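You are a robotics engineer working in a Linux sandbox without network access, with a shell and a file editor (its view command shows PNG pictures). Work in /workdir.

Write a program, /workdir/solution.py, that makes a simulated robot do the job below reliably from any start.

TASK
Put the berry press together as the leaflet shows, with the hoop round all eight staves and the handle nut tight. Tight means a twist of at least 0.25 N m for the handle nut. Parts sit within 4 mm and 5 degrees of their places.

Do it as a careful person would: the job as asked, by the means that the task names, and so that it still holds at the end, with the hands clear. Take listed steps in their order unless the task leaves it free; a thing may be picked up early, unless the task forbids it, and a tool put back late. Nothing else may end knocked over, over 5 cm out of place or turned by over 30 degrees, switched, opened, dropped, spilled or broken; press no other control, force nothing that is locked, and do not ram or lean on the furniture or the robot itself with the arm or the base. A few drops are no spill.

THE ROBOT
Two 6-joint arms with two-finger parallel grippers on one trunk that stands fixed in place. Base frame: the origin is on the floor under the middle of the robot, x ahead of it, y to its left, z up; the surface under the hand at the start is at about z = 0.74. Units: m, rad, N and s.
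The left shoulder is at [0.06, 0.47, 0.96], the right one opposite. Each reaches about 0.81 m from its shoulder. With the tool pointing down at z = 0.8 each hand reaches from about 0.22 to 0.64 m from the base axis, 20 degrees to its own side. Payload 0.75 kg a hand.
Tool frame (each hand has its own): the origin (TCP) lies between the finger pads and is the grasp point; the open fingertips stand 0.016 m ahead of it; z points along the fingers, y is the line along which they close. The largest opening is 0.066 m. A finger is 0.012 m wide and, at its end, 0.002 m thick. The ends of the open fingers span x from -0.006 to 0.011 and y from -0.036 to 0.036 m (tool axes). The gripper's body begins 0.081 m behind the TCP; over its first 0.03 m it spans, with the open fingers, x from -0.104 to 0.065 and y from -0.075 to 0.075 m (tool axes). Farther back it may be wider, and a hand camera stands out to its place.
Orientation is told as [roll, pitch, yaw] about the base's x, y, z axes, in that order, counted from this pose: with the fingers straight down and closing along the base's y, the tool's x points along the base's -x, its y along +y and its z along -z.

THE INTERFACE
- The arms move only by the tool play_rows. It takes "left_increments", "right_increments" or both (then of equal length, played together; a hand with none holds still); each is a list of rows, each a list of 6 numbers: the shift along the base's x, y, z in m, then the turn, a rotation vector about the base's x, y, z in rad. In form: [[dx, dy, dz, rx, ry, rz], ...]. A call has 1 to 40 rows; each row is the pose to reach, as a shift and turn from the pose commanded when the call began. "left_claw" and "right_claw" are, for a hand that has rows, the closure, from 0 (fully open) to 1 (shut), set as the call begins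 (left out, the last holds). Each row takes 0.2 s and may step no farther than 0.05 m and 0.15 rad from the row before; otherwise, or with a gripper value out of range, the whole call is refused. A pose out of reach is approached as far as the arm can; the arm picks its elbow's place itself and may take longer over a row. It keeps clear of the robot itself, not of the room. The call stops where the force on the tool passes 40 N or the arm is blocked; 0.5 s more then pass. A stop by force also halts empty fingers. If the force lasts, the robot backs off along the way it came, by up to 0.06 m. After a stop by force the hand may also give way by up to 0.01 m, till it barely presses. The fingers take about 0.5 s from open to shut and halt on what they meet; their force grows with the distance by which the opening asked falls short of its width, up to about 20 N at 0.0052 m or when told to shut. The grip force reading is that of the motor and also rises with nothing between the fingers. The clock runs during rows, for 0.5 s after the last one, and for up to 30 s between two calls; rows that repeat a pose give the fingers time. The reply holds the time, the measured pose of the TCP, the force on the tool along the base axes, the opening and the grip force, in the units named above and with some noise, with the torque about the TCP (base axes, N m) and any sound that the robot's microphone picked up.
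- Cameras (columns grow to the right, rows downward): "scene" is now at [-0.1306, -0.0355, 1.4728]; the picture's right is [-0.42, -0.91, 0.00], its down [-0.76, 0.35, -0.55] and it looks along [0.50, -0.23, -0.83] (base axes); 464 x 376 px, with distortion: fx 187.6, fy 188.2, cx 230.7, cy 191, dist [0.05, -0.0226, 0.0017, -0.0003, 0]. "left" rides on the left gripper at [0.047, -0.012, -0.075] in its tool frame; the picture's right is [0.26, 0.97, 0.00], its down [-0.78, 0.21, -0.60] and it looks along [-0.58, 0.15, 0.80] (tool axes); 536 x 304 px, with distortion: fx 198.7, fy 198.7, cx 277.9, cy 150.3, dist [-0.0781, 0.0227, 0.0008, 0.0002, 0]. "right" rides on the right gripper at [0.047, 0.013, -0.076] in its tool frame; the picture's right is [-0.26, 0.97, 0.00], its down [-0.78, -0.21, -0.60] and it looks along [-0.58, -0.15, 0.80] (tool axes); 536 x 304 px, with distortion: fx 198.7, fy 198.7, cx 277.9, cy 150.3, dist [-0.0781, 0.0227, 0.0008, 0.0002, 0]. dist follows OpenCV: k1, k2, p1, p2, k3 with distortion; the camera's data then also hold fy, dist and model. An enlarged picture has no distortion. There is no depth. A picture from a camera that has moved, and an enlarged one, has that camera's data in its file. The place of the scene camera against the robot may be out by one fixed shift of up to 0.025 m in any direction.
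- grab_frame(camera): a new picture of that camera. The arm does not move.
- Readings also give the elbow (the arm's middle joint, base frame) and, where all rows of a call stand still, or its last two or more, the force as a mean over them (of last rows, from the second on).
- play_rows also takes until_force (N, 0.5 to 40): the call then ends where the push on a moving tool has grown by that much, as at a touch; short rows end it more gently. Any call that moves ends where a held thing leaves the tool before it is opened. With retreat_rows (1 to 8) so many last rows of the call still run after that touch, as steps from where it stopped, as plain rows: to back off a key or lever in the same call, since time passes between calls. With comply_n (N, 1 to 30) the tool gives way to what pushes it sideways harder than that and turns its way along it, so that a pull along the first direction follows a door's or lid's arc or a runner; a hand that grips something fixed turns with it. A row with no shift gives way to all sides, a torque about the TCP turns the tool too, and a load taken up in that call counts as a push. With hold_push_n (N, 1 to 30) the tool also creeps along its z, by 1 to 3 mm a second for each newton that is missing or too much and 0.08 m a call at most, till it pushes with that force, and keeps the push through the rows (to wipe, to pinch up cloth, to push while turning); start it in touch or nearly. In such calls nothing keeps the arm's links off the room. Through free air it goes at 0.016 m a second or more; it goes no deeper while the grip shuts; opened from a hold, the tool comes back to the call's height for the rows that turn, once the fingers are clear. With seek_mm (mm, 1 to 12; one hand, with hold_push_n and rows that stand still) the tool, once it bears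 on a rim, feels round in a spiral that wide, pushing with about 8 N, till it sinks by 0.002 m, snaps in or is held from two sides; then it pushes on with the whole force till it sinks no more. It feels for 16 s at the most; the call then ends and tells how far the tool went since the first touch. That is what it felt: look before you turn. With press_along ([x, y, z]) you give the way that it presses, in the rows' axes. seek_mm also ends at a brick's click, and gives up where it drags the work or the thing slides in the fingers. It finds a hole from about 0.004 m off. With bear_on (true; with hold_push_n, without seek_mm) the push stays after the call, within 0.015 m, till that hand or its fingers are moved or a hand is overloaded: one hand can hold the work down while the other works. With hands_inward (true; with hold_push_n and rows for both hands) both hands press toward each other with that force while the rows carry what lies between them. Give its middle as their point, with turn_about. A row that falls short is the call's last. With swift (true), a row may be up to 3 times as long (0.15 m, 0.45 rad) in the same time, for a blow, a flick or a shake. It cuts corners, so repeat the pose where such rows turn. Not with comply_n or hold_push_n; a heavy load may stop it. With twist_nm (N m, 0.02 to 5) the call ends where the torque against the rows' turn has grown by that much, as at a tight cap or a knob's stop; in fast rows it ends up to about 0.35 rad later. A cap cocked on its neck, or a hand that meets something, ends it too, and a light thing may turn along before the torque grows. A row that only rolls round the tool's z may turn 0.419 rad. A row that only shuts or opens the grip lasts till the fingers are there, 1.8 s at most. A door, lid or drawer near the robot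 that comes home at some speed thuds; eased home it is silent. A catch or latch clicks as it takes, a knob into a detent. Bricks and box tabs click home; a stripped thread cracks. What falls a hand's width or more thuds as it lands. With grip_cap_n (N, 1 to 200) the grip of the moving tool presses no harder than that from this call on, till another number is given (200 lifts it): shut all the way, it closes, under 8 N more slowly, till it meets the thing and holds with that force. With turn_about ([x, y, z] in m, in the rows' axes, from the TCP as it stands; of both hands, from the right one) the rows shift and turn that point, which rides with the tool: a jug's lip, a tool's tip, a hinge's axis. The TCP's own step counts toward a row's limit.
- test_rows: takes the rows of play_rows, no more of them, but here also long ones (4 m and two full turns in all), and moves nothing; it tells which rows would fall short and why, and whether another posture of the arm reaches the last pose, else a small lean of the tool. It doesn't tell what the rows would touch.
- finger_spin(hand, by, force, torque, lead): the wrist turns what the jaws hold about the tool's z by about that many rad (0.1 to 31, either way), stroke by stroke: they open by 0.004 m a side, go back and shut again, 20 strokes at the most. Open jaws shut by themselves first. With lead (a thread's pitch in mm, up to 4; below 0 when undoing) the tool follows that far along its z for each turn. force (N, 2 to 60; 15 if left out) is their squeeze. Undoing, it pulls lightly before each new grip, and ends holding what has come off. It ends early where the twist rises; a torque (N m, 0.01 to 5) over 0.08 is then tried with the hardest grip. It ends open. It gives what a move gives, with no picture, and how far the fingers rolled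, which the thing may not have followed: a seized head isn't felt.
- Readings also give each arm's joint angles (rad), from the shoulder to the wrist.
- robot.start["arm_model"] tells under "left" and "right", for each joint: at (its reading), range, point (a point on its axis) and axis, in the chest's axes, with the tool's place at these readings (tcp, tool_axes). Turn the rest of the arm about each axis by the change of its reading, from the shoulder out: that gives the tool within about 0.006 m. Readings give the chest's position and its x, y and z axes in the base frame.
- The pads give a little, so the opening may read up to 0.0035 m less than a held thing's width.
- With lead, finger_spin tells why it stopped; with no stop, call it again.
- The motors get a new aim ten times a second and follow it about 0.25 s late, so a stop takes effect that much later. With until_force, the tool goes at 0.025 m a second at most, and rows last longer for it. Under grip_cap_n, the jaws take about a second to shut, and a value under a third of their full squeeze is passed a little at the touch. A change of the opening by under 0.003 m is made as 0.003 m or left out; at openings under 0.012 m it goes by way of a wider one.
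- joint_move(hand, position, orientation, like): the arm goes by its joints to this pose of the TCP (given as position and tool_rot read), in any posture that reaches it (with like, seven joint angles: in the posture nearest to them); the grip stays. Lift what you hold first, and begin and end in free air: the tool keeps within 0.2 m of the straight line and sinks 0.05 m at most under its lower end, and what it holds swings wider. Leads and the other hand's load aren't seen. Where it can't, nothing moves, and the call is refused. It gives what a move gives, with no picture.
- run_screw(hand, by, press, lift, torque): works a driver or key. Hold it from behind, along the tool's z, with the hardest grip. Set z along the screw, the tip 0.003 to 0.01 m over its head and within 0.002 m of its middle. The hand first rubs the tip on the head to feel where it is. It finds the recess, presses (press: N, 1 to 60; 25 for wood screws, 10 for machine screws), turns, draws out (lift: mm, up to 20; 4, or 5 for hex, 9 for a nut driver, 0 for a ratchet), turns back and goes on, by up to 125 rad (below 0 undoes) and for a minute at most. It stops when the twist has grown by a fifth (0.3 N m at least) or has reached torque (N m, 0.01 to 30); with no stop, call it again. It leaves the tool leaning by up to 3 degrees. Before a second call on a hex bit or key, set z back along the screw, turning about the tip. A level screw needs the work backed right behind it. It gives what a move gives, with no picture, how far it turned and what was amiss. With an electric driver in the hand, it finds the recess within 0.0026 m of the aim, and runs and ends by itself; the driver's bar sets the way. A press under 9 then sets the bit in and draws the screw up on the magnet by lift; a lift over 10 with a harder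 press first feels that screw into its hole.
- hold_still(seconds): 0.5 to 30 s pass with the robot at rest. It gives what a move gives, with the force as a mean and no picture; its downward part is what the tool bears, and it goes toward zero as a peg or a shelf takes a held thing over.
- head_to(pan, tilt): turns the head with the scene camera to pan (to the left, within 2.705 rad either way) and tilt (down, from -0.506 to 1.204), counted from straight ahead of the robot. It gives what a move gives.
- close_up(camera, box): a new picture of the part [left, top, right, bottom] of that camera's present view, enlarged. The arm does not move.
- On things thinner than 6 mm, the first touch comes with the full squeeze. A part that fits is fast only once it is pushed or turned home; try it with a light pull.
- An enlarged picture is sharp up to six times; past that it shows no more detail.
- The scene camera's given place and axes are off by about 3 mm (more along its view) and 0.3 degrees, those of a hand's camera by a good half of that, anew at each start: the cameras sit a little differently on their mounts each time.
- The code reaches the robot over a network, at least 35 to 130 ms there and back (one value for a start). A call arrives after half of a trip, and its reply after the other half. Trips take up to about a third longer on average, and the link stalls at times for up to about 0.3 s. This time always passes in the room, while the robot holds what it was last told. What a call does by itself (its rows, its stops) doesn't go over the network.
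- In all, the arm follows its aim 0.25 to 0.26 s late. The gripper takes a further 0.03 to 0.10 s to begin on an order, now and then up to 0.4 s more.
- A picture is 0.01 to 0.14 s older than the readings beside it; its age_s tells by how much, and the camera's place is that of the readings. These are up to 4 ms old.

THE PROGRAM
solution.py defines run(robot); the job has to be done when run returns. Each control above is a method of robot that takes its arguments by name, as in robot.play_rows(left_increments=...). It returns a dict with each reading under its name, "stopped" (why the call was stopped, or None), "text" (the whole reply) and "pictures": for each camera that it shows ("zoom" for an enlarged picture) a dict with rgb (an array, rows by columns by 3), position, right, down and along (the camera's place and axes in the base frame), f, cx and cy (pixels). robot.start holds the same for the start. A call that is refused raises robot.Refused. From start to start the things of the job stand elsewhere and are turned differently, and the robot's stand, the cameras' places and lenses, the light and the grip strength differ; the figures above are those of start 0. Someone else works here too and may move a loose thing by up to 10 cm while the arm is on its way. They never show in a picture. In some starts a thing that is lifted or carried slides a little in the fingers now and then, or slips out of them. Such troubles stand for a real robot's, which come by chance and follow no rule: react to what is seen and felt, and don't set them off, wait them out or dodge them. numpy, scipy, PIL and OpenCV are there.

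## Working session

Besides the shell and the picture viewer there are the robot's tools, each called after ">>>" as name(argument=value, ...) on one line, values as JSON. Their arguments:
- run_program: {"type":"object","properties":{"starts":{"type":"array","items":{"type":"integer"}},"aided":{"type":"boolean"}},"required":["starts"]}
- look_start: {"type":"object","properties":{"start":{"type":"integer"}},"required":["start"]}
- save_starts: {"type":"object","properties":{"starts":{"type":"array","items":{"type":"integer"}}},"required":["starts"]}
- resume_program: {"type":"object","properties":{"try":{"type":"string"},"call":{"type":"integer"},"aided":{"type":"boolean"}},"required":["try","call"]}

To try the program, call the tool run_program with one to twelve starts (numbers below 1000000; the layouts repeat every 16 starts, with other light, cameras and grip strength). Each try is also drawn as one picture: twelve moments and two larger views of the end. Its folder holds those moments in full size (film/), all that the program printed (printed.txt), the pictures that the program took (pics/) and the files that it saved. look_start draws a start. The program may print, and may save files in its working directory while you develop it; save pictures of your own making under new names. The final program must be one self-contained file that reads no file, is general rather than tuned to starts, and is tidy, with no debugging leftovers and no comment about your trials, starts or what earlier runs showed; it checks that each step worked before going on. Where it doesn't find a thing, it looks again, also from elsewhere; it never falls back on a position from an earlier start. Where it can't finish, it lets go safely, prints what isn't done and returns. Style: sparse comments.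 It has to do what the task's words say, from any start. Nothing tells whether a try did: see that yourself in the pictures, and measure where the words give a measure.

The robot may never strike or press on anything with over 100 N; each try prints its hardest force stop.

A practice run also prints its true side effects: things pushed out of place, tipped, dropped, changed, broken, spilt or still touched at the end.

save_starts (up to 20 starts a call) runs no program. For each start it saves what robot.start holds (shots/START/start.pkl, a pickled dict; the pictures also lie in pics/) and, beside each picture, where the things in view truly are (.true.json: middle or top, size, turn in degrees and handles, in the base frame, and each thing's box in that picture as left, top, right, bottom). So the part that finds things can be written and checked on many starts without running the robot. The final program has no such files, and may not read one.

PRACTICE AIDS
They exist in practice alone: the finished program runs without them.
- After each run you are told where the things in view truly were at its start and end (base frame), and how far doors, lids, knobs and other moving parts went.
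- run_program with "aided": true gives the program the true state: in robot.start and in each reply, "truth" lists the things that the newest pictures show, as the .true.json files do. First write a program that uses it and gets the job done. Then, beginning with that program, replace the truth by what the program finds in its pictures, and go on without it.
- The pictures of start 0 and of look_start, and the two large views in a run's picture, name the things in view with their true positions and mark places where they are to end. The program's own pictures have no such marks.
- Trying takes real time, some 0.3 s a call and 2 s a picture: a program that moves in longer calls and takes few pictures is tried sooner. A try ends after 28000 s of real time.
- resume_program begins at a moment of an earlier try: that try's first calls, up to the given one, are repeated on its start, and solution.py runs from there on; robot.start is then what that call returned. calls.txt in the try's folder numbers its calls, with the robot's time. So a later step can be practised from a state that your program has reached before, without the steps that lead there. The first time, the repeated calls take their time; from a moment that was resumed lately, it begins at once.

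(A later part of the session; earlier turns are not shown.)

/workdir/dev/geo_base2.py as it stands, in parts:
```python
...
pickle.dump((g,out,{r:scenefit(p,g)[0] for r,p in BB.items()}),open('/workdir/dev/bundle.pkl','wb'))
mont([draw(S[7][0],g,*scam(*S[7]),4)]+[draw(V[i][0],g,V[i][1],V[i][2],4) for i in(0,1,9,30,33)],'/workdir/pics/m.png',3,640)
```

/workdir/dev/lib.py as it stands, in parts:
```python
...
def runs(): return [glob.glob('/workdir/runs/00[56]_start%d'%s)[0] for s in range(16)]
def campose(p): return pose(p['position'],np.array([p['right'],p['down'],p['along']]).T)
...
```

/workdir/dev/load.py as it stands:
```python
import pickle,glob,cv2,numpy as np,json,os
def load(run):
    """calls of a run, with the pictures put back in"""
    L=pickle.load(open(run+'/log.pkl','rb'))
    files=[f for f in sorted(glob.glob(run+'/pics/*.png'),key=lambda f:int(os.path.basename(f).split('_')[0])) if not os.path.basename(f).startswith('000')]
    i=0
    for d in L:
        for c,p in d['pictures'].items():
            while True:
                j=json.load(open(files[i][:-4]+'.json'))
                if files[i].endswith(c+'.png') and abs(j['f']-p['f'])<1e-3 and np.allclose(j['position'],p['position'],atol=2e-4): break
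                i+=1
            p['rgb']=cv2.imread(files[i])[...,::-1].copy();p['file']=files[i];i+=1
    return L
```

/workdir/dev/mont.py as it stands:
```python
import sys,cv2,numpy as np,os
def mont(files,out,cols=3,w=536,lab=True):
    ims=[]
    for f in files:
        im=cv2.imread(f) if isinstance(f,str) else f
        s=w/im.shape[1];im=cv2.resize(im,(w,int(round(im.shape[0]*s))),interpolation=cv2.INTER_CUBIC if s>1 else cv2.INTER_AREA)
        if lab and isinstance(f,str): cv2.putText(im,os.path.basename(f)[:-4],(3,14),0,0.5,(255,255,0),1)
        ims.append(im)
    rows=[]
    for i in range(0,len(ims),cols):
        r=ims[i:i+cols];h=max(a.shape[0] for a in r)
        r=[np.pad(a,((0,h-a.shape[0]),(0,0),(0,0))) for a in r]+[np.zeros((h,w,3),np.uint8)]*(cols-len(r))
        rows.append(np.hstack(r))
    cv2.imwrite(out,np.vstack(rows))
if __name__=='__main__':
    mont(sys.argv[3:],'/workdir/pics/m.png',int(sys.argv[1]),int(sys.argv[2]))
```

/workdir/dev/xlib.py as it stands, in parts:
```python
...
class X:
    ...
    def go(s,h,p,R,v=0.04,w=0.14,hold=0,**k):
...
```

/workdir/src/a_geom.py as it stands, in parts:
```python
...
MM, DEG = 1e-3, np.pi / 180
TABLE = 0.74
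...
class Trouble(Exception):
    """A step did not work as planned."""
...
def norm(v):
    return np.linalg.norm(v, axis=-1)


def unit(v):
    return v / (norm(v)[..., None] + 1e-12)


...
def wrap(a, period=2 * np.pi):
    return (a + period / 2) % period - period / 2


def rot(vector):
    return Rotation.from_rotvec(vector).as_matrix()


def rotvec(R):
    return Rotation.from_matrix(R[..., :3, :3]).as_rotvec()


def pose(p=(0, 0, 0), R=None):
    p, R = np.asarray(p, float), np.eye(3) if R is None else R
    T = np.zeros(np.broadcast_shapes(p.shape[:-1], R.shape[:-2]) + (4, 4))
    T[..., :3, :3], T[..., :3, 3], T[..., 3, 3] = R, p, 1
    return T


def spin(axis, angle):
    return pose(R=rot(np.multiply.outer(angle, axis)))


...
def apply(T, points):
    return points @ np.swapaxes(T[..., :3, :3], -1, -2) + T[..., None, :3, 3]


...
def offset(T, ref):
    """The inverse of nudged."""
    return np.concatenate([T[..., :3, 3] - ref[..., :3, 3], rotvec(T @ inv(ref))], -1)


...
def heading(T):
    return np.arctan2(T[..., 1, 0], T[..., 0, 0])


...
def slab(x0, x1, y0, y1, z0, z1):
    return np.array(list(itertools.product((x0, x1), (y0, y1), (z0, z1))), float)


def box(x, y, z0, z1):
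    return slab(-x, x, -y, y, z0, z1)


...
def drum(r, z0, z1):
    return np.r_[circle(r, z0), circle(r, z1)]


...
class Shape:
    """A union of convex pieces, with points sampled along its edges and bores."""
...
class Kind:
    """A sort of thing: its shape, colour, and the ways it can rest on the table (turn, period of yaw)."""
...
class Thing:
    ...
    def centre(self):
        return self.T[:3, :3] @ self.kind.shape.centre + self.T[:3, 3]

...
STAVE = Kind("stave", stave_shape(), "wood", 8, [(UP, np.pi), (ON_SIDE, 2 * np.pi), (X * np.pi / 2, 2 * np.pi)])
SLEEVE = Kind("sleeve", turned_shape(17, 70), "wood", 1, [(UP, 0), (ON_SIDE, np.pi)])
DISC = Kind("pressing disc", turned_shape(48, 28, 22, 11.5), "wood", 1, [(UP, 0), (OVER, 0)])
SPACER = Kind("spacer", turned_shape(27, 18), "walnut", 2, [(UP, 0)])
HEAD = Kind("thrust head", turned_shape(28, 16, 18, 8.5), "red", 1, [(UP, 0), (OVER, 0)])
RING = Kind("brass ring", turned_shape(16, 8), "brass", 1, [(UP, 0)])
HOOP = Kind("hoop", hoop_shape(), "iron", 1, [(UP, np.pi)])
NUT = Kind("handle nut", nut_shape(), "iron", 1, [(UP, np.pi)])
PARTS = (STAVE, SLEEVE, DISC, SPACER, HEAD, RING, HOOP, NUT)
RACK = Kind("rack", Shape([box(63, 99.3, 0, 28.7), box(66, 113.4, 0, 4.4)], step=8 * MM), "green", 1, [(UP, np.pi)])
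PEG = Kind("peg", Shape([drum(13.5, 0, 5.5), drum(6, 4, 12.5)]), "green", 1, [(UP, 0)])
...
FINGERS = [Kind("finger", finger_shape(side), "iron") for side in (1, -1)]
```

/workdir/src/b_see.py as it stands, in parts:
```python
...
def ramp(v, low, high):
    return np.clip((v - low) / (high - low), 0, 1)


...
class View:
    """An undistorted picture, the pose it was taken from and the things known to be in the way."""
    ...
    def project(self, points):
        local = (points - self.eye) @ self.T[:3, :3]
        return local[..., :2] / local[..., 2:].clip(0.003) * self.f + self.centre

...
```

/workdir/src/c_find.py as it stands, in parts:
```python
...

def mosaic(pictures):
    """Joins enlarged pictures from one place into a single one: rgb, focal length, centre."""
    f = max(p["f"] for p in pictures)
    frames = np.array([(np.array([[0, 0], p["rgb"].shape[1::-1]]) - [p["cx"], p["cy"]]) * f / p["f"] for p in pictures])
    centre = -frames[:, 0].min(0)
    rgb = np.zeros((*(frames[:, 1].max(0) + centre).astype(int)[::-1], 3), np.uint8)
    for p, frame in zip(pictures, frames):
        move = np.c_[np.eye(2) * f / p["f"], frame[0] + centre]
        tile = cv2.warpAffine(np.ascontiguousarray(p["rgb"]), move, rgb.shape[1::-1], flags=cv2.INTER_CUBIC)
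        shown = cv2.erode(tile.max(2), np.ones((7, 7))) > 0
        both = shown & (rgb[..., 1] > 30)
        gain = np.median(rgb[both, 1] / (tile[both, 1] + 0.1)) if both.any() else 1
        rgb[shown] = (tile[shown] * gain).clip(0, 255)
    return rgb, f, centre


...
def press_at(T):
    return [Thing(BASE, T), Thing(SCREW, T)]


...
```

```bash
cd /workdir && python3 - <<'E'
s=open('src/a_geom.py').read()
s=s.replace('''def rot(vector):
    return Rotation.from_rotvec(vector).as_matrix()


def rotvec(R):
    return Rotation.from_matrix(R[..., :3, :3]).as_rotvec()
''','''def skew(v):
    return np.cross(np.eye(3), v[..., None, :])


def rot(vector):
    K, angle = skew(unit(vector)), norm(vector)[..., None, None]
    return np.eye(3) + np.sin(angle) * K + (1 - np.cos(angle)) * (K @ K)


def rotvec(R):
    return Rotation.from_matrix(R[..., :3, :3].reshape(-1, 3, 3)).as_rotvec().reshape(R.shape[:-2] + (3,))
''')
s=s.replace('''def unit(v):
    return v / (norm(v)[..., None] + 1e-12)
''','''def unit(v):
    return v / np.maximum(norm(v)[..., None], 1e-15)
''')
open('src/a_geom.py','w').write(s)
E
cat > src/d_arm.py <<'E'


# ---------------------------------------------------------------- the arms

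LOW = np.array([-2.2, -1.7, 0.55, -2.6, 0.3, -2.95])
HIGH = np.array([2.2, 1.18, 2.7, 2.6, 2.13, 2.95])
EASE = np.array([0.3, 0.15, 0.5, 1.2, 0.25, 0.4])
PLAY = np.array([6, 13, 8, 4, 3, 6]) * 1e-3  # how far friction lets each joint trail its aim
DOWN = np.diag([-1.0, 1, -1])
TIP = np.array([3.5, 0, 16]) * MM

GRIPPER = Kind("gripper", Shape([box(29, 79, -115, -77), slab(25, 72, -33, 33, -109, -66), slab(-114, -25, -30, 30, -154, -92),
                                 box(39, 44, -239, -111)], step=0.1))
FOREARM = Kind("forearm", Shape([drum(40, -40, 320)], step=0.1))


def skin(shape, step):
    """Points spread over a shape's surface."""
    points = []
    for corners in shape.pieces:
        for triangle in corners[ConvexHull(corners).simplices]:
            n = int(2 * norm(triangle - np.roll(triangle, 1, 0)).max() / step) + 1
            points.append(np.array([(i, j, n - i - j) for i in range(n + 1) for j in range(n + 1 - i)]) @ triangle / n)
    points = np.vstack([shape.corners] + points)
    return points[np.unique(np.rint(points / step), axis=0, return_index=True)[1]]


FINGER_SKIN, GRIPPER_SKIN, FOREARM_SKIN = (skin(k.shape, s * MM) for k, s in ((FINGERS[0], 5), (GRIPPER, 13), (FOREARM, 20)))


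def hand_points(gap):
    finger = FINGER_SKIN + Y * gap / 2
    return np.vstack([finger, finger * [1, -1, 1], GRIPPER_SKIN])


def strain(q):
    """How awkward postures are; infinite out of reach."""
    room = np.minimum(q - LOW, HIGH - q) / EASE
    out = 0.06 * np.cos(q[..., 1]) + 0.3 * (np.sin(q[..., 1]) + np.sin(q[..., 1] + q[..., 2]))
    room = np.concatenate([room, (out[..., None] - 0.16) / 0.08], -1)
    return np.where((room > 0).all(-1), 3 * (ramp(room, 1, 0) ** 2).sum(-1), np.inf)


class Arm:
    """An arm's geometry as its motors read it, and the errors of that reading."""

    def __init__(self, name):
        self.name = name
        self.shoulder = np.array([0.06, 0.47 if name == "left" else -0.47, 0.96])
        self.shift, self.bias = np.zeros(3), np.zeros(6)
        self.park = self.inverse(pose(self.shoulder * [0, 1.06, 0] + [0.29, 0, 1.15], DOWN))

    def links(self, q):
        forearm = pose(self.shoulder) @ spin(Z, q[..., 0]) @ spin(Y, q[..., 1]) @ pose([0.06, 0, 0.3]) @ spin(Y, q[..., 2])
        return forearm, forearm @ pose(Z * 0.3) @ spin(Z, q[..., 3]) @ spin(Y, q[..., 4]) @ spin(Z, q[..., 5]) @ pose(Z * 0.2)

    def forward(self, q):
        return self.links(q)[1]

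    def inverse(self, T):
        x, y, z = np.moveaxis(T[..., :3, 3] - 0.2 * T[..., :3, 2] - self.shoulder, -1, 0)
        pan, out, upper = np.arctan2(y, x), np.hypot(x, y), np.hypot(0.06, 0.3)
        reach = np.hypot(out, z)
        lean = np.arctan2(out, z) - np.arccos(((upper ** 2 + reach ** 2 - 0.09) / (2 * upper * reach)).clip(-1, 1))
        lift, fore = lean - np.arctan2(0.06, 0.3), np.arctan2(out - upper * np.sin(lean), z - upper * np.cos(lean))
        M = (spin(Y, -fore) @ spin(Z, -pan) @ T)[..., :3, :3]
        return np.stack([pan, lift, wrap(fore - lift), np.arctan2(M[..., 1, 2], M[..., 0, 2]), np.arccos(M[..., 2, 2].clip(-1, 1)),
                         np.arctan2(M[..., 2, 1], -M[..., 2, 0])], -1)

    def tool_at(self, q):
        return pose(self.shift) @ self.forward(q + self.bias)

    def joints(self, T):
        return self.inverse(pose(-self.shift) @ T) - self.bias

    def body(self, q, carried):
        """Points on the forearm and the given ones, which ride on the tool."""
        forearm, tool = (pose(self.shift) @ T for T in self.links(q + self.bias))
        return np.concatenate([apply(forearm, FOREARM_SKIN), apply(tool, carried)], -2)


class Terrain:
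    """The table as a height map, grown by a series of margins (mm)."""

    CORNER = np.array([0.05, -1.05, TABLE])
    MARGINS = np.array([0, 1, 2, 3, 5, 7, 10, 14, 20, 28])

    def __init__(self, things):
        height = np.full((900, 1800), -99, np.int16)
        pieces = [(apply(t.T, p) - self.CORNER) / MM for t in things for p in t.kind.shape.pieces]
        for piece in sorted(pieces, key=lambda p: p[:, 2].max()):
            cv2.fillConvexPoly(height, cv2.convexHull(np.rint(piece[:, 1::-1]).astype(np.int32)), round(piece[:, 2].max()))
        levels = []
        for margin in range(self.MARGINS[-1] + 1):
            if margin in self.MARGINS:
                levels.append(height)
            height = cv2.dilate(height, cv2.getStructuringElement(cv2.MORPH_RECT if margin % 2 else cv2.MORPH_CROSS, (3, 3)))
        self.levels = np.stack(levels, -1)

    def clearance(self, points):
        """For each set of points, its distance (mm) from the things; none if it touches the table."""
        p = ((points - self.CORNER) / MM).reshape(-1, 3)
        i, j = np.rint(p[:, :2]).astype(int).clip(0, [899, 1799]).T
        near = p[:, 2] < self.levels[i, j, -1] + self.MARGINS[-1]
        clear = np.where(p[:, 2] < 1, 0.0, self.MARGINS[-1])
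        above = p[near, 2:] - self.levels[i[near], j[near]]
        clear[near] = np.minimum(clear[near], np.maximum(above, np.r_[0, self.MARGINS[:-1]]).min(1))
        return clear.reshape(points.shape[:-1]).min(-1)


def route(arm, start, goal, carried, terrain):
    """Postures, one for each row, that lead over the things and slow down near them."""

    def lookouts(q):
        T = arm.tool_at(q)
        inward = unit((arm.shoulder - T[:3, 3]) * [1, 1, 0])
        found = arm.joints(pose([Z * up + inward * back for up in (0.03, 0.07, 0.11, 0.16) for back in (0, up / 2)]) @ T)
        return [q] + list(found[np.isfinite(strain(found)) & (np.abs(found - q).max(1) < 1.2)])

    def leg(a, b):
        key = a.tobytes() + b.tobytes()
        if key not in legs:
            qs = np.linspace(a, b, int(np.abs((b - a) * [0.6, 0.6, 0.5, 0.25, 0.25, 0.12]).sum() / 0.025) + 2)
            T, points = arm.tool_at(qs), arm.body(qs, carried)
            clear, low = terrain.clearance(points), points[..., 2].min(1) - TABLE
            clear = np.minimum(clear[1:], clear[:-1])
            step = offset(T[1:], T[:-1])
            rows = np.maximum(norm(step[:, :3]) / 0.04, norm(step[:, 3:]) / 0.125) * (1 + 3 * ramp(clear, 26, 4))
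            risk = 12 * ramp(clear, 10, 0) ** 2 * rows + 500 * norm(step[:, :2]) * ramp(low[1:], 0.125, 0.07)
            blocked = (clear < 1) & (norm(T[1:, :3, 3] - first) > 0.04)
            legs[key] = qs[1:], rows, (rows + risk).sum() + (np.inf if blocked.any() else 0)
        return legs[key]

    legs, first, best, least = {}, arm.tool_at(start)[:3, 3], None, np.inf
    ends = sorted(((leg(start, a)[2] + leg(b, goal)[2], i, j, a, b) for i, a in enumerate(lookouts(start))
                   for j, b in enumerate(lookouts(goal))), key=lambda end: end[:3])
    for middle in ([], [arm.park]):
        for cost, _, _, a, b in ends:
            stops = [a, *middle, b]
            if cost + np.abs(np.diff(stops, axis=0)).max(1).sum() * 7 < least:
                cost += sum(leg(p, q)[2] for p, q in itertools.pairwise(stops))
                if cost < least:
                    best, least = [start, *stops, goal], cost
    if best is None:
        raise Trouble("no free way for the arm")
    parts = [leg(p, q) for p, q in itertools.pairwise(best)]
    qs, clock = np.vstack([start] + [p[0] for p in parts]), np.r_[0, np.cumsum(np.concatenate([p[1] for p in parts]))]
    ticks = np.linspace(0, clock[-1], int(clock[-1]) + 2)[1:]
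    return np.array([np.interp(ticks, clock, joint) for joint in qs.T]).T
E
cat > src/e_plan.py <<'E'


# ---------------------------------------------------------------- grasps and plans

class Grasp:
    """The tool's pose on a part: jaws close along an axis, the fingertips at a point (mm), the tool leaning to one side."""

    def __init__(self, width, axis, tip, side, lean, flip, cost=0.0):
        z = -np.cos(lean * DEG) * Z - np.sin(lean * DEG) * side
        R = np.array([np.cross(axis * flip, z), axis * flip, z]).T
        self.T, self.width = pose(np.array(tip) * MM - R @ TIP, R), width * MM
        self.cost = cost + (min(lean, 60) / 40) ** 2
        self.wide, self.loose = min(0.066, self.width + 16 * MM), min(0.066, self.width + 8 * MM)


def grasps_on_top(width, axis, low, leans, beyond=0.0, cost=0.0):
    """Grasps from above whose lowest fingertip corner lies at a given height."""
    side = np.cross(Z, axis)
    return [Grasp(width, axis, -side * beyond * np.sin(lean * DEG) + Z * (low + 5.5 * np.sin(lean * DEG)), side, lean, flip, cost)
            for lean in leans for flip in (1, -1)[:1 + (lean > 0)]]


def grasps_from_side(width, axis, height, beyond, leans, cost):
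    """Grasps that also take the part when it lies."""
    side = np.cross(Z, axis)
    return [Grasp(width, axis, -side * (beyond - 5.5 * np.cos(lean * DEG)) + Z * height, side, lean, flip, cost)
            for lean in leans for flip in (1, -1)]


def grasps_at_lug(leans):
    return [Grasp(12, Y, (83, 0, 3.5 + 5.5 * np.sin(abs(lean) * DEG)), X * np.sign(lean), abs(lean), flip) for lean in leans for flip in (1, -1)]


ROUND, HALF = np.arange(24) * 15 * DEG, np.array([0, np.pi])
LEANS = (0, 12, 24, 34, 44, 54)
GRASPS = {
    STAVE: grasps_on_top(6, X, 87, LEANS, 7) + grasps_on_top(33.6, Y, 87, LEANS, 0, 0.7)
    + grasps_from_side(37, Y, 68, 3.5, (50, 62, 76, 90), 1.5) + grasps_from_side(12, X, 68, 10, (50, 62, 76, 90), 1.5),
    SLEEVE: grasps_on_top(34, Y, 52, LEANS) + grasps_from_side(34, Y, 48, 9, (50, 62, 76, 90), 1.5),
    DISC: grasps_on_top(44, Y, 15, LEANS),
    SPACER: grasps_on_top(54, Y, 4, LEANS),
    HEAD: grasps_on_top(36, Y, 10.5, LEANS) + grasps_on_top(56, Y, 2.5, LEANS, 0, 0.5),
    RING: grasps_on_top(32, Y, 2, LEANS),
    HOOP: grasps_at_lug((-30, -15, 0, 15, 30, 45)),
    NUT: grasps_on_top(35, Y, 7, LEANS),
}
SYMMETRY = {STAVE: HALF, HOOP: HALF, NUT: HALF}
BACK = np.array([0, 0.015, 0.035, 0.06])
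REGRASP = 8.0


class Site:
    """A pose of a part, the height from which it is set there, and the thing that is there now, if any."""

    def __init__(self, T, entry=0.03, thing=None, cost=0.0):
        self.T, self.entry, self.thing, self.cost = T, entry, thing, cost


class Move:
    def __init__(self, arm, grasp, source, turn_in, target, turn_out):
        self.arm, self.grasp, self.source, self.target = arm, grasp, source, target
        self.turn_in, self.turn_out = turn_in, turn_out


def backed(T, distance):
    return T @ pose(np.multiply.outer(-np.asarray(distance), Z))


def reach_cost(arm, T, entry):
    """The cost of working at tool poses, as far as the joints go."""
    q = arm.joints(np.array([T, backed(T, BACK[-1]), pose(np.multiply.outer(entry, Z)) @ T]))
    return np.where(np.abs(q - q[0]).max((0, -1)) < 1.1, strain(q).max(0), np.inf)


def room_cost(arm, T, opening, terrain):
    """The same, as far as the things round about go."""
    clear = terrain.clearance(arm.body(arm.joints(backed(T[..., None, :, :], BACK)), hand_points(opening))).min(-1)
    return np.where(clear < 2, np.inf, 5 * ramp(clear, 12, 2) ** 2)


def plan(arms, kind, sources, targets, spots, things):
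    """The cheapest chain of moves from a source to a target, by way of at most two spots on the table."""
    sites, choices = sources + targets + spots, list(itertools.product(arms, GRASPS[kind]))
    turns = spin(Z, SYMMETRY.get(kind, ROUND))
    places, entries = np.array([s.T for s in sites])[:, None] @ turns, np.array([[s.entry] for s in sites])
    costs = np.stack([reach_cost(arm, places @ grasp.T, entries) + grasp.cost / 2 for arm, grasp in choices], 1)
    costs += np.array([s.cost for s in sites])[:, None, None]
    lowest = np.array([apply(places[:, 0] @ grasp.T, hand_points(grasp.wide)[::7])[..., 2].min(1) for _, grasp in choices]).T
    costs[lowest < TABLE] = np.inf
    least, checked, terrains = costs.min(2), set(), {}
    a, b = len(sources), len(sources) + len(targets)
    while True:
        onward, trail, chains = least[a:b].min(0), [], []
        for _ in range(3 if spots else 1):
            total = least[:a] + onward
            site, choice = np.unravel_index(total.argmin(), total.shape)
            chain = [(site, choice)]
            for spot_for, choice_at in trail[::-1]:
                site = spot_for[choice]
                chain += [(b + site, choice), (b + site, choice := choice_at[site])]
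            chains.append((total.min(), chain + [(a + least[a:b, choice].argmin(), choice)]))
            if spots:
                leaving = least[b:] + onward
                through = least[b:] + leaving.min(1)[:, None] + REGRASP
                trail.append((through.argmin(0), leaving.argmin(1)))
                onward = through.min(0)
        total, chain = min(chains, key=lambda c: c[0])
        if not np.isfinite(total):
            return total, None
        if checked.issuperset(chain):
            (start, choice), (end, _) = chain[:2]
            return total, Move(*choices[choice], sites[start], turns[costs[start, choice].argmin()], sites[end], turns[costs[end, choice].argmin()])
        for site, choice in set(chain) - checked:
            (arm, grasp), thing = choices[choice], sites[site].thing
            if thing not in terrains:
                terrains[thing] = Terrain([t for t in things if t is not thing])
            able = np.isfinite(costs[site, choice])
            opening = grasp.loose if a <= site < b else grasp.wide
            costs[site, choice, able] += room_cost(arm, places[site, able] @ grasp.T, opening, terrains[thing])
            least[site, choice] = costs[site, choice].min()
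            checked.add((site, choice))


def free_spots(kind, rests, things, area, arms):
    """Poses on the table, within the area where things are known to stand, with room round them."""
    terrain, edges = Terrain(things), ConvexHull(area).equations
    grid = np.mgrid[0.2:0.66:0.03, -0.7:0.45:0.03, TABLE:TABLE + 1:2].reshape(3, -1).T
    grid = grid[(grid[:, :2] @ edges[:, :2].T + edges[:, 2]).max(1) < -0.015]
    grid = grid[np.argsort(np.max([norm(grid - arm.shoulder) for arm in arms], axis=0))]
    spots = []
    for rest, period in (kind.rests[r] for r in rests):
        shape = apply(rest, kind.shape.points) + Z * 2 * MM
        yaws = np.arange(0, period or 0.1, 20 * DEG)
        poses = pose(grid)[:, None] @ spin(Z, yaws)
        clear = np.array([terrain.clearance(apply(T, shape)) for T in poses])
        for k in np.flatnonzero(clear.max(1) >= 20)[:36]:
            spots += [Site(T @ rest, cost=ramp(c, 28, 14)) for T, c in zip(poses[k], clear[k]) if c >= 14]
    return spots
E
cat > dev/t_plan.py <<'E'
from lib import *
from multiprocessing import Pool
cv2.setNumThreads(1)
KK={k.name:k for k in PARTS+(RACK,PEG)}
def world(s):
    B,lf,F=pickle.load(open('/workdir/dev/world%d.pkl'%s,'rb'))
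    things=[Thing(KK[n],T,r) for n,T,r in F]
    fixed=press_at(B)+[Thing(Kind('leaflet',Shape([lf/MM],step=.05)),pose(Z*TABLE))]+[t for t in things if t.kind in(RACK,PEG)]
    return B,fixed,[t for t in things if t.kind in PARTS]
def steps(B):
    pk=lambda a:Site(B@spin(Z,a*DEG)@pose([.058,0,.04]),.04)
    on=lambda z,yaws=(0,):[Site(B@pose(Z*z*MM,rot(Z*y)),(232-z)*MM) for y in yaws]
    return [(SLEEVE,[on(40)]),(STAVE,[[pk(a)] for a in(90,45,0,315)]),(STAVE,[[pk(a)] for a in(135,180,225,270)]),(HOOP,[[Site(B@pose(Z*.1235,rot(Z*np.pi/2)),.11)]]),
      (DISC,[on(110)]),(SPACER,[on(138)]),(SPACER,[on(156)]),(HEAD,[on(174)]),(RING,[on(190)]),(NUT,[on(205,np.arange(12)*15*DEG)])]
def desc(m):
    z=lambda T:np.degrees(np.arccos(-T[2,2]))
    return '%s w%.0f tilt %.0f>%.0f%s'%(m.arm.name[0],m.grasp.width*1e3,z(m.source.T@m.turn_in@m.grasp.T),z(m.target.T@m.turn_out@m.grasp.T),'^' if (m.target.T@m.turn_out@m.grasp.T)[2,0]>.01 else '')
def one(s):
    B,fixed,loose=world(s);arms=[Arm('left'),Arm('right')];out='start %d B %s\n'%(s,B[:2,3]);t0=time.time()
    area=np.vstack([apply(t.T,t.kind.shape.corners)[:,:2] for t in loose+fixed[:1]])
    for kind,groups in steps(B):
        while groups:
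            if len(groups)>1:
                full=[[Thing(kind,g[0].T) for g in groups if g is not h] for h in groups]
                c=[]
                for g,f in zip(groups,full):
                    te=Terrain(fixed+loose+f);best=np.inf
                    for arm in arms:
                        for gr in GRASPS[kind]:
                            T=g[0].T@spin(Z,HALF)@gr.T;rc=reach_cost(arm,T,g[0].entry)+gr.cost
                            if rc.min()<best: best=min(best,(rc+room_cost(arm,T,gr.loose,te)).min())
                    c.append(best)
                g=groups[int(np.argmax(c))]
            else: g=groups[0]
            groups.remove(g);line='  %-13s'%kind.name+(' %4.0f'%(heading(g[0].T)/DEG) if kind is STAVE else '     ')
            for it in range(4):
                src=[Site(t.T,thing=t) for t in loose if t.kind is kind]
                if not src: line+=' no source';break
                c,m=plan(arms,kind,src,g,[],fixed+loose)
                if c>REGRASP+3:
                    sp=free_spots(kind,{0}|{x.thing.rest for x in src},fixed+loose,area,arms)
                    c,m=plan(arms,kind,src,g,sp,fixed+loose)
                if m is None: line+=' NO PLAN %s'%[x.thing.centre for x in src];fixed.append(Thing(kind,g[0].T));break
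                line+=' | %.1f %s from %s'%(c,desc(m),m.source.thing.centre[:2]);loose.remove(m.source.thing)
                if m.target in g: fixed.append(Thing(kind,m.target.T));break
                line+=' to %s'%m.target.T[:2,3];loose.append(Thing(kind,m.target.T,0 if m.target.T[2,2]>.9 else m.source.thing.rest))
            out+=line+'\n'
    return out+'  time %.0f'%(time.time()-t0)
if __name__=='__main__':
    for m in Pool(2).imap(one,[int(a) for a in sys.argv[1:]] or range(16)): print(m,flush=True)
E
export OMP_NUM_THREADS=1 OPENBLAS_NUM_THREADS=1; cd dev && time python3 t_plan.py 0 4
```

```text
start 0 B [ 0.48 -0.32]
  sleeve             | 1.1 r w34 tilt 34>34 from [0.38 0.11]
  stave          -45 | 0.4 r w6 tilt 24>24^ from [ 0.42 -0.18]
  stave           90 | 0.3 r w6 tilt 12>12 from [ 0.36 -0.24]
  stave           45 | 0.3 r w6 tilt 12>12 from [ 0.37 -0.1 ]
  stave           -0 | 0.5 r w6 tilt 0>0 from [ 0.31 -0.28]
  stave          135 | 1.7 r w6 tilt 24>24 from [0.3  0.05]
  stave          180 | 6.5 r w6 tilt 54>54^ from [0.39 0.19]
  stave         -135 | 10.2 l w34 tilt 46>44^ from [0.57 0.17] to [ 0.32 -0.01] | 0.3 r w6 tilt 12>12 from [ 0.32 -0.01]
  stave          -90 NO PLAN [array([0.45, 0.15, 0.75])]
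  hoop               | 0.3 r w12 tilt 15>15^ from [ 0.44 -0.5 ]
  pressing disc      | 0.6 r w44 tilt 24>24 from [ 0.53 -0.73]
  spacer             | 5.6 r w54 tilt 24>24 from [ 0.54 -0.2 ]
  spacer             | 11.2 l w54 tilt 0>0 from [0.5  0.17] to [ 0.32 -0.01] | 3.2 r w54 tilt 0>0 from [ 0.32 -0.01]
  thrust head        | 0.2 r w36 tilt 0>0 from [ 0.37 -0.8 ]
  brass ring         | 5.0 r w32 tilt nan>0 from [ 0.32 -0.66]
  handle nut         | 2.5 r w35 tilt 12>12 from [ 0.67 -0.33]
  time 6
start 4 B [ 0.5  -0.01]
  sleeve             | 1.2 r w34 tilt 34>34 from [ 0.31 -0.05]
  stave           -0 | 3.8 l w6 tilt 54>54^ from [0.67 0.21]
  stave           45 | 0.7 l w6 tilt 34>34 from [0.36 0.14]
  stave           90 | 0.7 l w6 tilt 34>34^ from [0.35 0.26]
  stave          -45 | 8.7 l w6 tilt 0>0 from [0.41 0.41] to [0.32 0.02] | 0.7 r w6 tilt 24>24 from [0.32 0.02]
  stave         -135 | 11.2 l w34 tilt 44>44^ from [0.74 0.25] to [ 0.32 -0.01] | 0.8 l w6 tilt 34>34 from [ 0.32 -0.01]
  stave          135 | 13.8 l w37 tilt 14>76 from [0.6  0.47] to [0.32 0.05] | 0.8 r w6 tilt 24>24 from [0.32 0.05]
  stave          -90 | 16.1 l w34 tilt 54>54^ from [0.67 0.03] to [ 0.32 -0.01] | 0.6 r w6 tilt 24>24 from [ 0.32 -0.01]
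  stave          180 NO PLAN [array([0.76, 0.15, 0.79])]
  hoop               | 0.8 r w12 tilt 30>30 from [ 0.61 -0.35]
  pressing disc      | 2.0 r w44 tilt 34>34 from [ 0.62 -0.12]
  spacer             | 2.3 l w54 tilt 34>34 from [0.42 0.29]
  spacer             | 4.3 l w54 tilt 34>34 from [0.43 0.16]
  thrust head        | 0.9 r w36 tilt 34>34 from [ 0.33 -0.34]
  brass ring         | 5.7 r w32 tilt 34>34 from [ 0.49 -0.41]
  handle nut         | 0.9 r w35 tilt 34>34 from [ 0.49 -0.19]
  time 7/workdir/dev/t_plan.py:16: RuntimeWarning: invalid value encountered in arccos
  z=lambda T:np.degrees(np.arccos(-T[2,2]))

real	0m7.697s
user	0m12.518s
sys	0m0.732s
```

```bash
cd /workdir/dev && export OMP_NUM_THREADS=1 OPENBLAS_NUM_THREADS=1; sed -i 's/np.arccos(-T\[2,2\])/np.arccos(min(1,-T[2,2]))/' t_plan.py; time python3 t_plan.py > /tmp/plan.txt; grep -E "start|NO PLAN|no source| to .* to " /tmp/plan.txt | cut -c1-220; grep -c " to " /tmp/plan.txt; grep -E "tilt (5|6|7|8|9)[0-9]>|>(5|6|7|8|9)[0-9]" /tmp/plan.txt | wc -l
```

```text
start 0 B [ 0.48 -0.32]
  stave          -90 NO PLAN [array([0.45, 0.15, 0.75])]
start 1 B [ 0.43 -0.16]
  handle nut         NO PLAN [array([ 0.29, -0.26,  0.75])]
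start 2 B [ 0.45 -0.14]
  spacer             NO PLAN [array([ 0.56, -0.06,  0.75])]
start 3 B [ 0.43 -0.35]
  thrust head        no source
start 4 B [ 0.5  -0.01]
  stave          180 NO PLAN [array([0.76, 0.15, 0.79])]
start 5 B [ 0.42 -0.25]
  thrust head        NO PLAN [array([ 0.42, -0.66,  0.75])]
start 6 B [ 0.42 -0.14]
start 7 B [ 0.44 -0.19]
start 8 B [ 0.45 -0.13]
  stave         -134 NO PLAN [array([ 0.64, -0.03,  0.79]), array([0.71, 0.07, 0.79])]
  stave          -89 NO PLAN [array([ 0.64, -0.03,  0.79]), array([0.71, 0.07, 0.79])]
start 9 B [ 0.5  -0.18]
  stave          135 NO PLAN [array([ 0.67, -0.04,  0.79]), array([ 0.61, -0.12,  0.79]), array([0.66, 0.07, 0.79])]
  stave          180 NO PLAN [array([ 0.67, -0.04,  0.79]), array([ 0.61, -0.12,  0.79]), array([0.66, 0.07, 0.79])]
  stave          -90 NO PLAN [array([ 0.67, -0.04,  0.79]), array([ 0.61, -0.12,  0.79]), array([0.66, 0.07, 0.79])]
  spacer             NO PLAN [array([ 0.67, -0.17,  0.75])]
start 10 B [ 0.46 -0.21]
  stave          -90 NO PLAN [array([0.64, 0.13, 0.76])]
  spacer             NO PLAN [array([0.64, 0.06, 0.75])]
start 11 B [ 0.5  -0.03]
  stave          -90 no source
  handle nut         NO PLAN [array([ 0.61, -0.12,  0.75])]
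start 12 B [ 0.5  -0.16]
  stave         -179 no source
start 13 B [ 0.49 -0.32]
  handle nut         NO PLAN [array([ 0.33, -0.31,  0.75])]
start 14 B [ 0.45 -0.13]
start 15 B [ 0.49 -0.32]
  stave          -90 NO PLAN [array([0.71, 0.06, 0.79])]
28
22
real	0m37.920s
user	1m11.242s
sys	0m2.671s
```

```bash
cd /workdir/dev && export OMP_NUM_THREADS=1 OPENBLAS_NUM_THREADS=1; cat > t_map.py <<'E'
from t_plan import *
def mapimg(things,k=.55,extra=()):
    im=np.full((int(700*k),int(1500*k),3),235,np.uint8)
    px=lambda P:np.rint(np.c_[(.55-P[:,1])*1e3*k,(.88-P[:,0])*1e3*k]).astype(np.int32)
    for x in np.arange(.2,.9,.1): cv2.line(im,*map(tuple,px(np.array([[x,.6],[x,-1]]))),(210,210,210));cv2.putText(im,'%.1f'%x,tuple(px(np.array([[x,.55]]))[0]),0,.35,(0,0,0))
    for y in np.arange(-.9,.6,.1): cv2.line(im,*map(tuple,px(np.array([[.1,y],[.9,y]]))),(210,210,210));cv2.putText(im,'%.1f'%y,tuple(px(np.array([[.19,y]]))[0]),0,.35,(0,0,0))
    C={'wood':(60,150,220),'walnut':(30,60,110),'red':(40,40,200),'brass':(0,200,230),'iron':(60,60,60),'green':(90,130,90),None:(190,170,170)}
    for t in things:
        for p in t.kind.shape.pieces: cv2.fillConvexPoly(im,cv2.convexHull(px(apply(t.T,p))),C[t.kind.colour])
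    return im
if __name__=='__main__':
    ims=[]
    for s in map(int,sys.argv[1:]):
        B,f,l=world(s);im=mapimg(f+l);cv2.putText(im,str(s),(40,30),0,1,(0,0,0),2);ims.append(im)
    if len(ims)%2: ims.append(ims[0]*0)
    cv2.imwrite('/workdir/pics/m.png',np.vstack([np.hstack(ims[i:i+2]) for i in range(0,len(ims),2)]))
E
python3 t_map.py 0 1 2 4 5 8 9 10 11 13
```

```text
(no output)
```

View /workdir/pics/m.png

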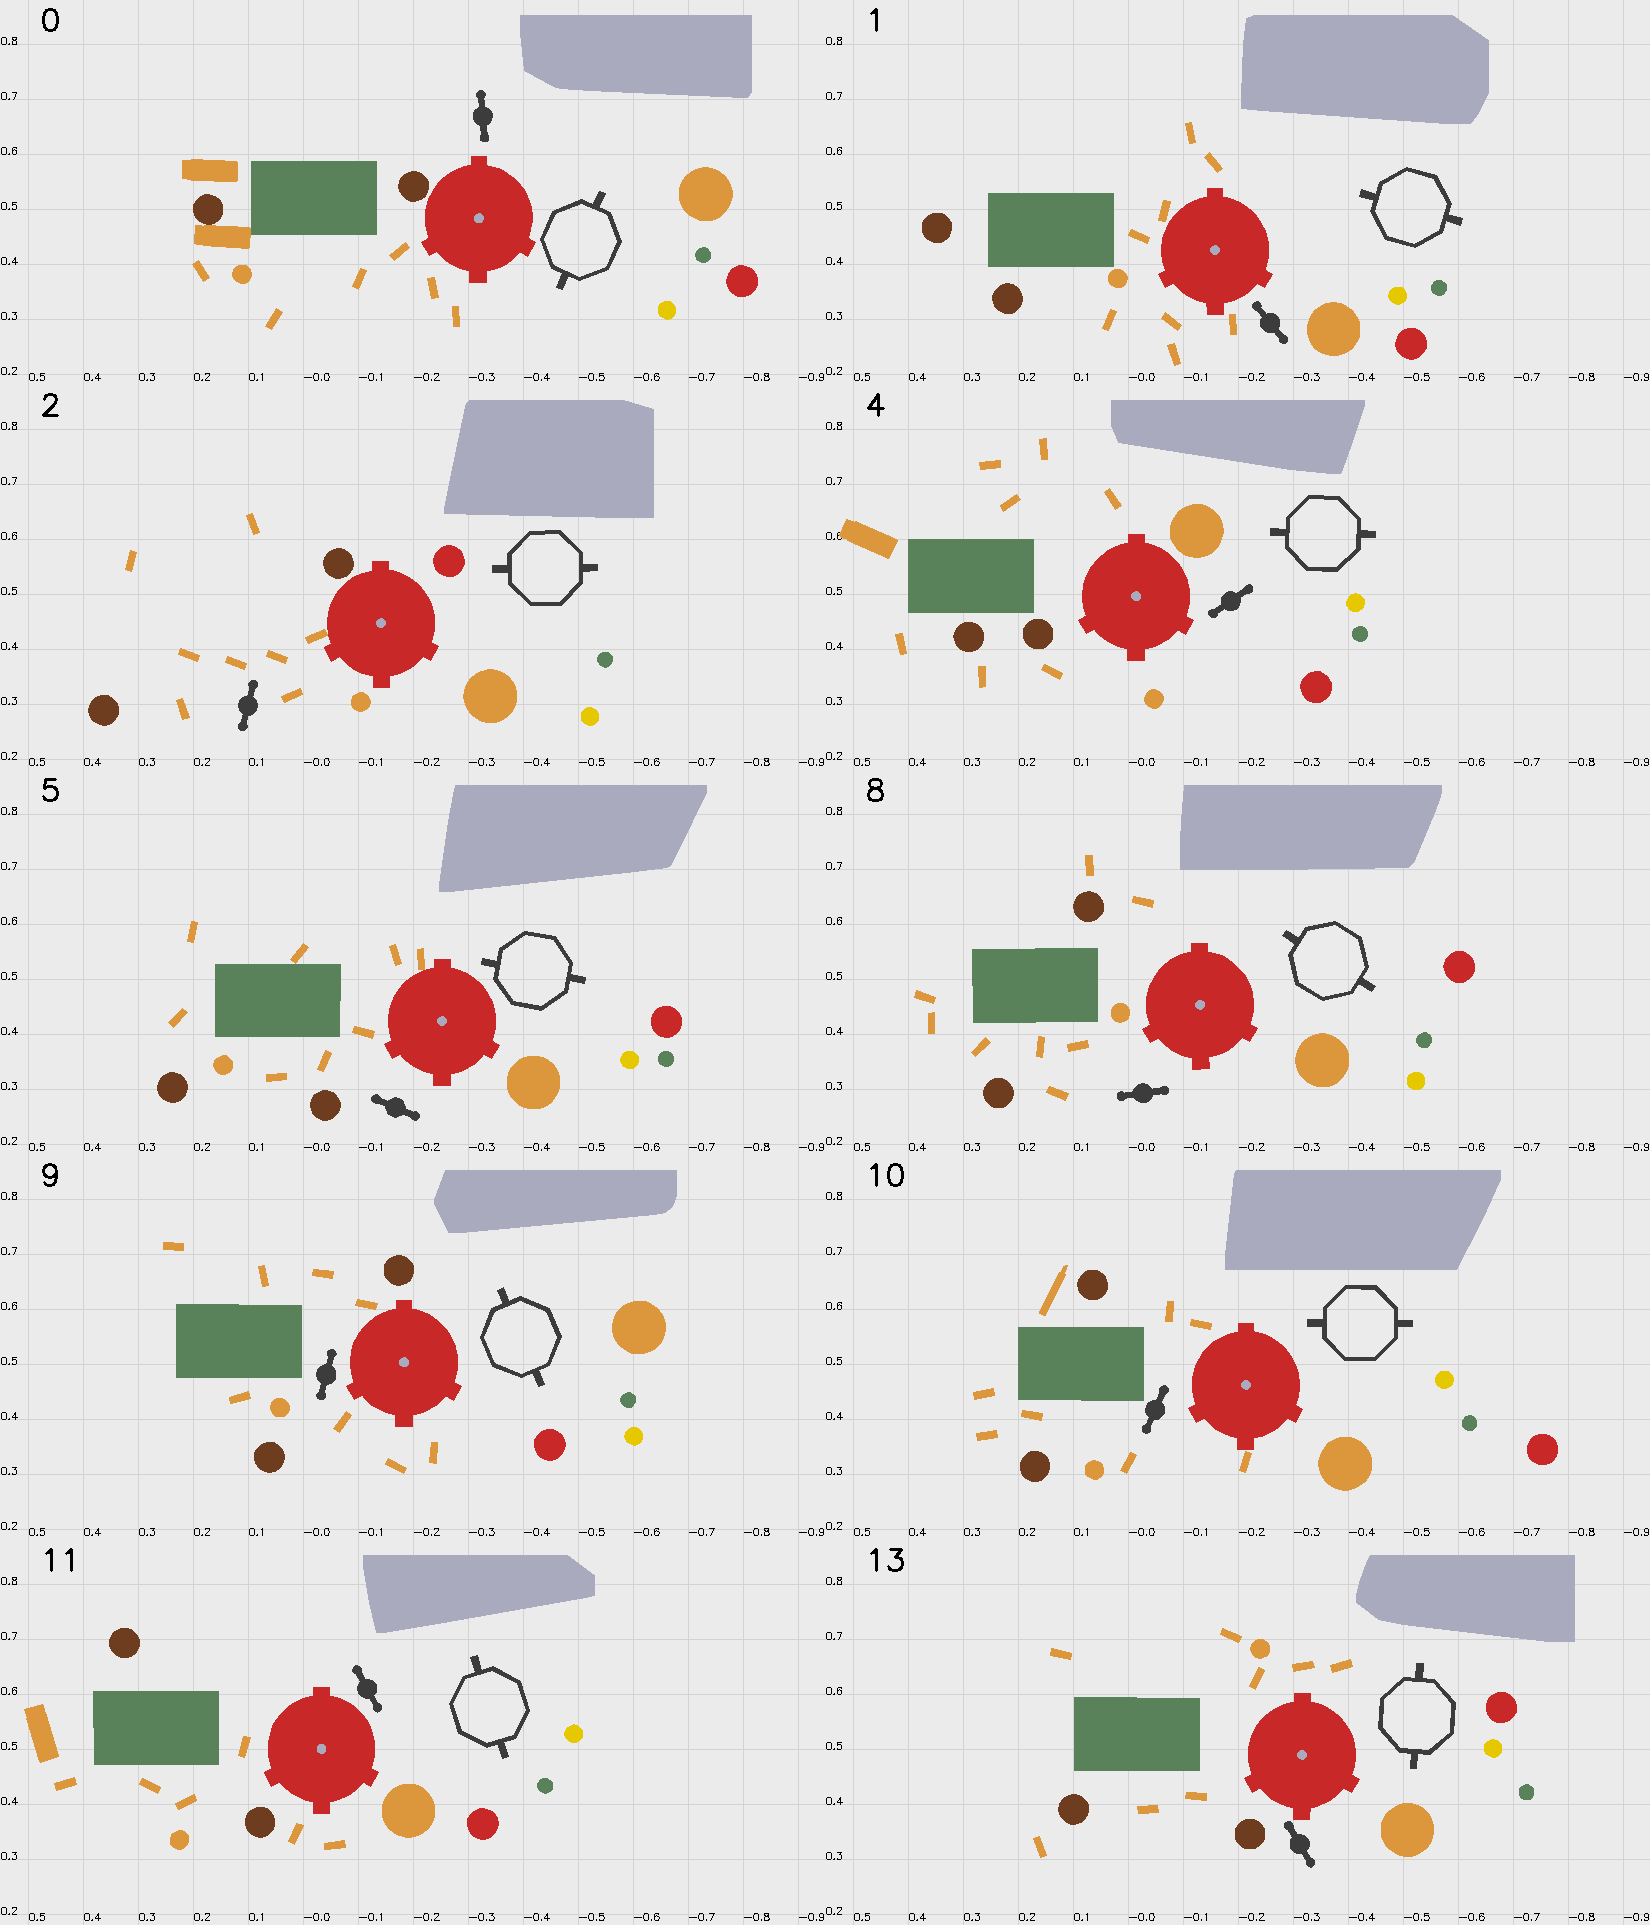

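```bash
cd /workdir/dev && export OMP_NUM_THREADS=1 OPENBLAS_NUM_THREADS=1; cat > /tmp/a.py <<'E'
import sys;sys.path.insert(0,'/workdir/dev')
from t_plan import *
ims=[]
for s in range(16):
    B,f,l=world(s);L=load(runs()[s]);P=[d['pictures']['zoom'] for d in L[4:17]];rgb,ff,c=mosaic(P);v=View(rgb,campose(P[0]),ff,c)
    row=[]
    for k in (HEAD,):
      for t in l:
        if t.kind is k:
            u=v.project(t.centre).astype(int);im=np.pad(rgb,((60,60),(60,60),(0,0)))[u[1]:u[1]+120,u[0]:u[0]+120,::-1];im=cv2.resize(im,None,fx=2.4,fy=2.4,interpolation=cv2.INTER_CUBIC)
            cv2.putText(im,'%d r%d'%(s,t.rest),(5,20),0,.7,(255,255,255),2);ims.append(im)
ims.append(ims[0]*0)
cv2.imwrite('/workdir/pics/m.png',np.vstack([np.hstack(ims[i:i+4]) for i in range(0,16,4)]))
E
python3 /tmp/a.py
```

```text
(no output)
```

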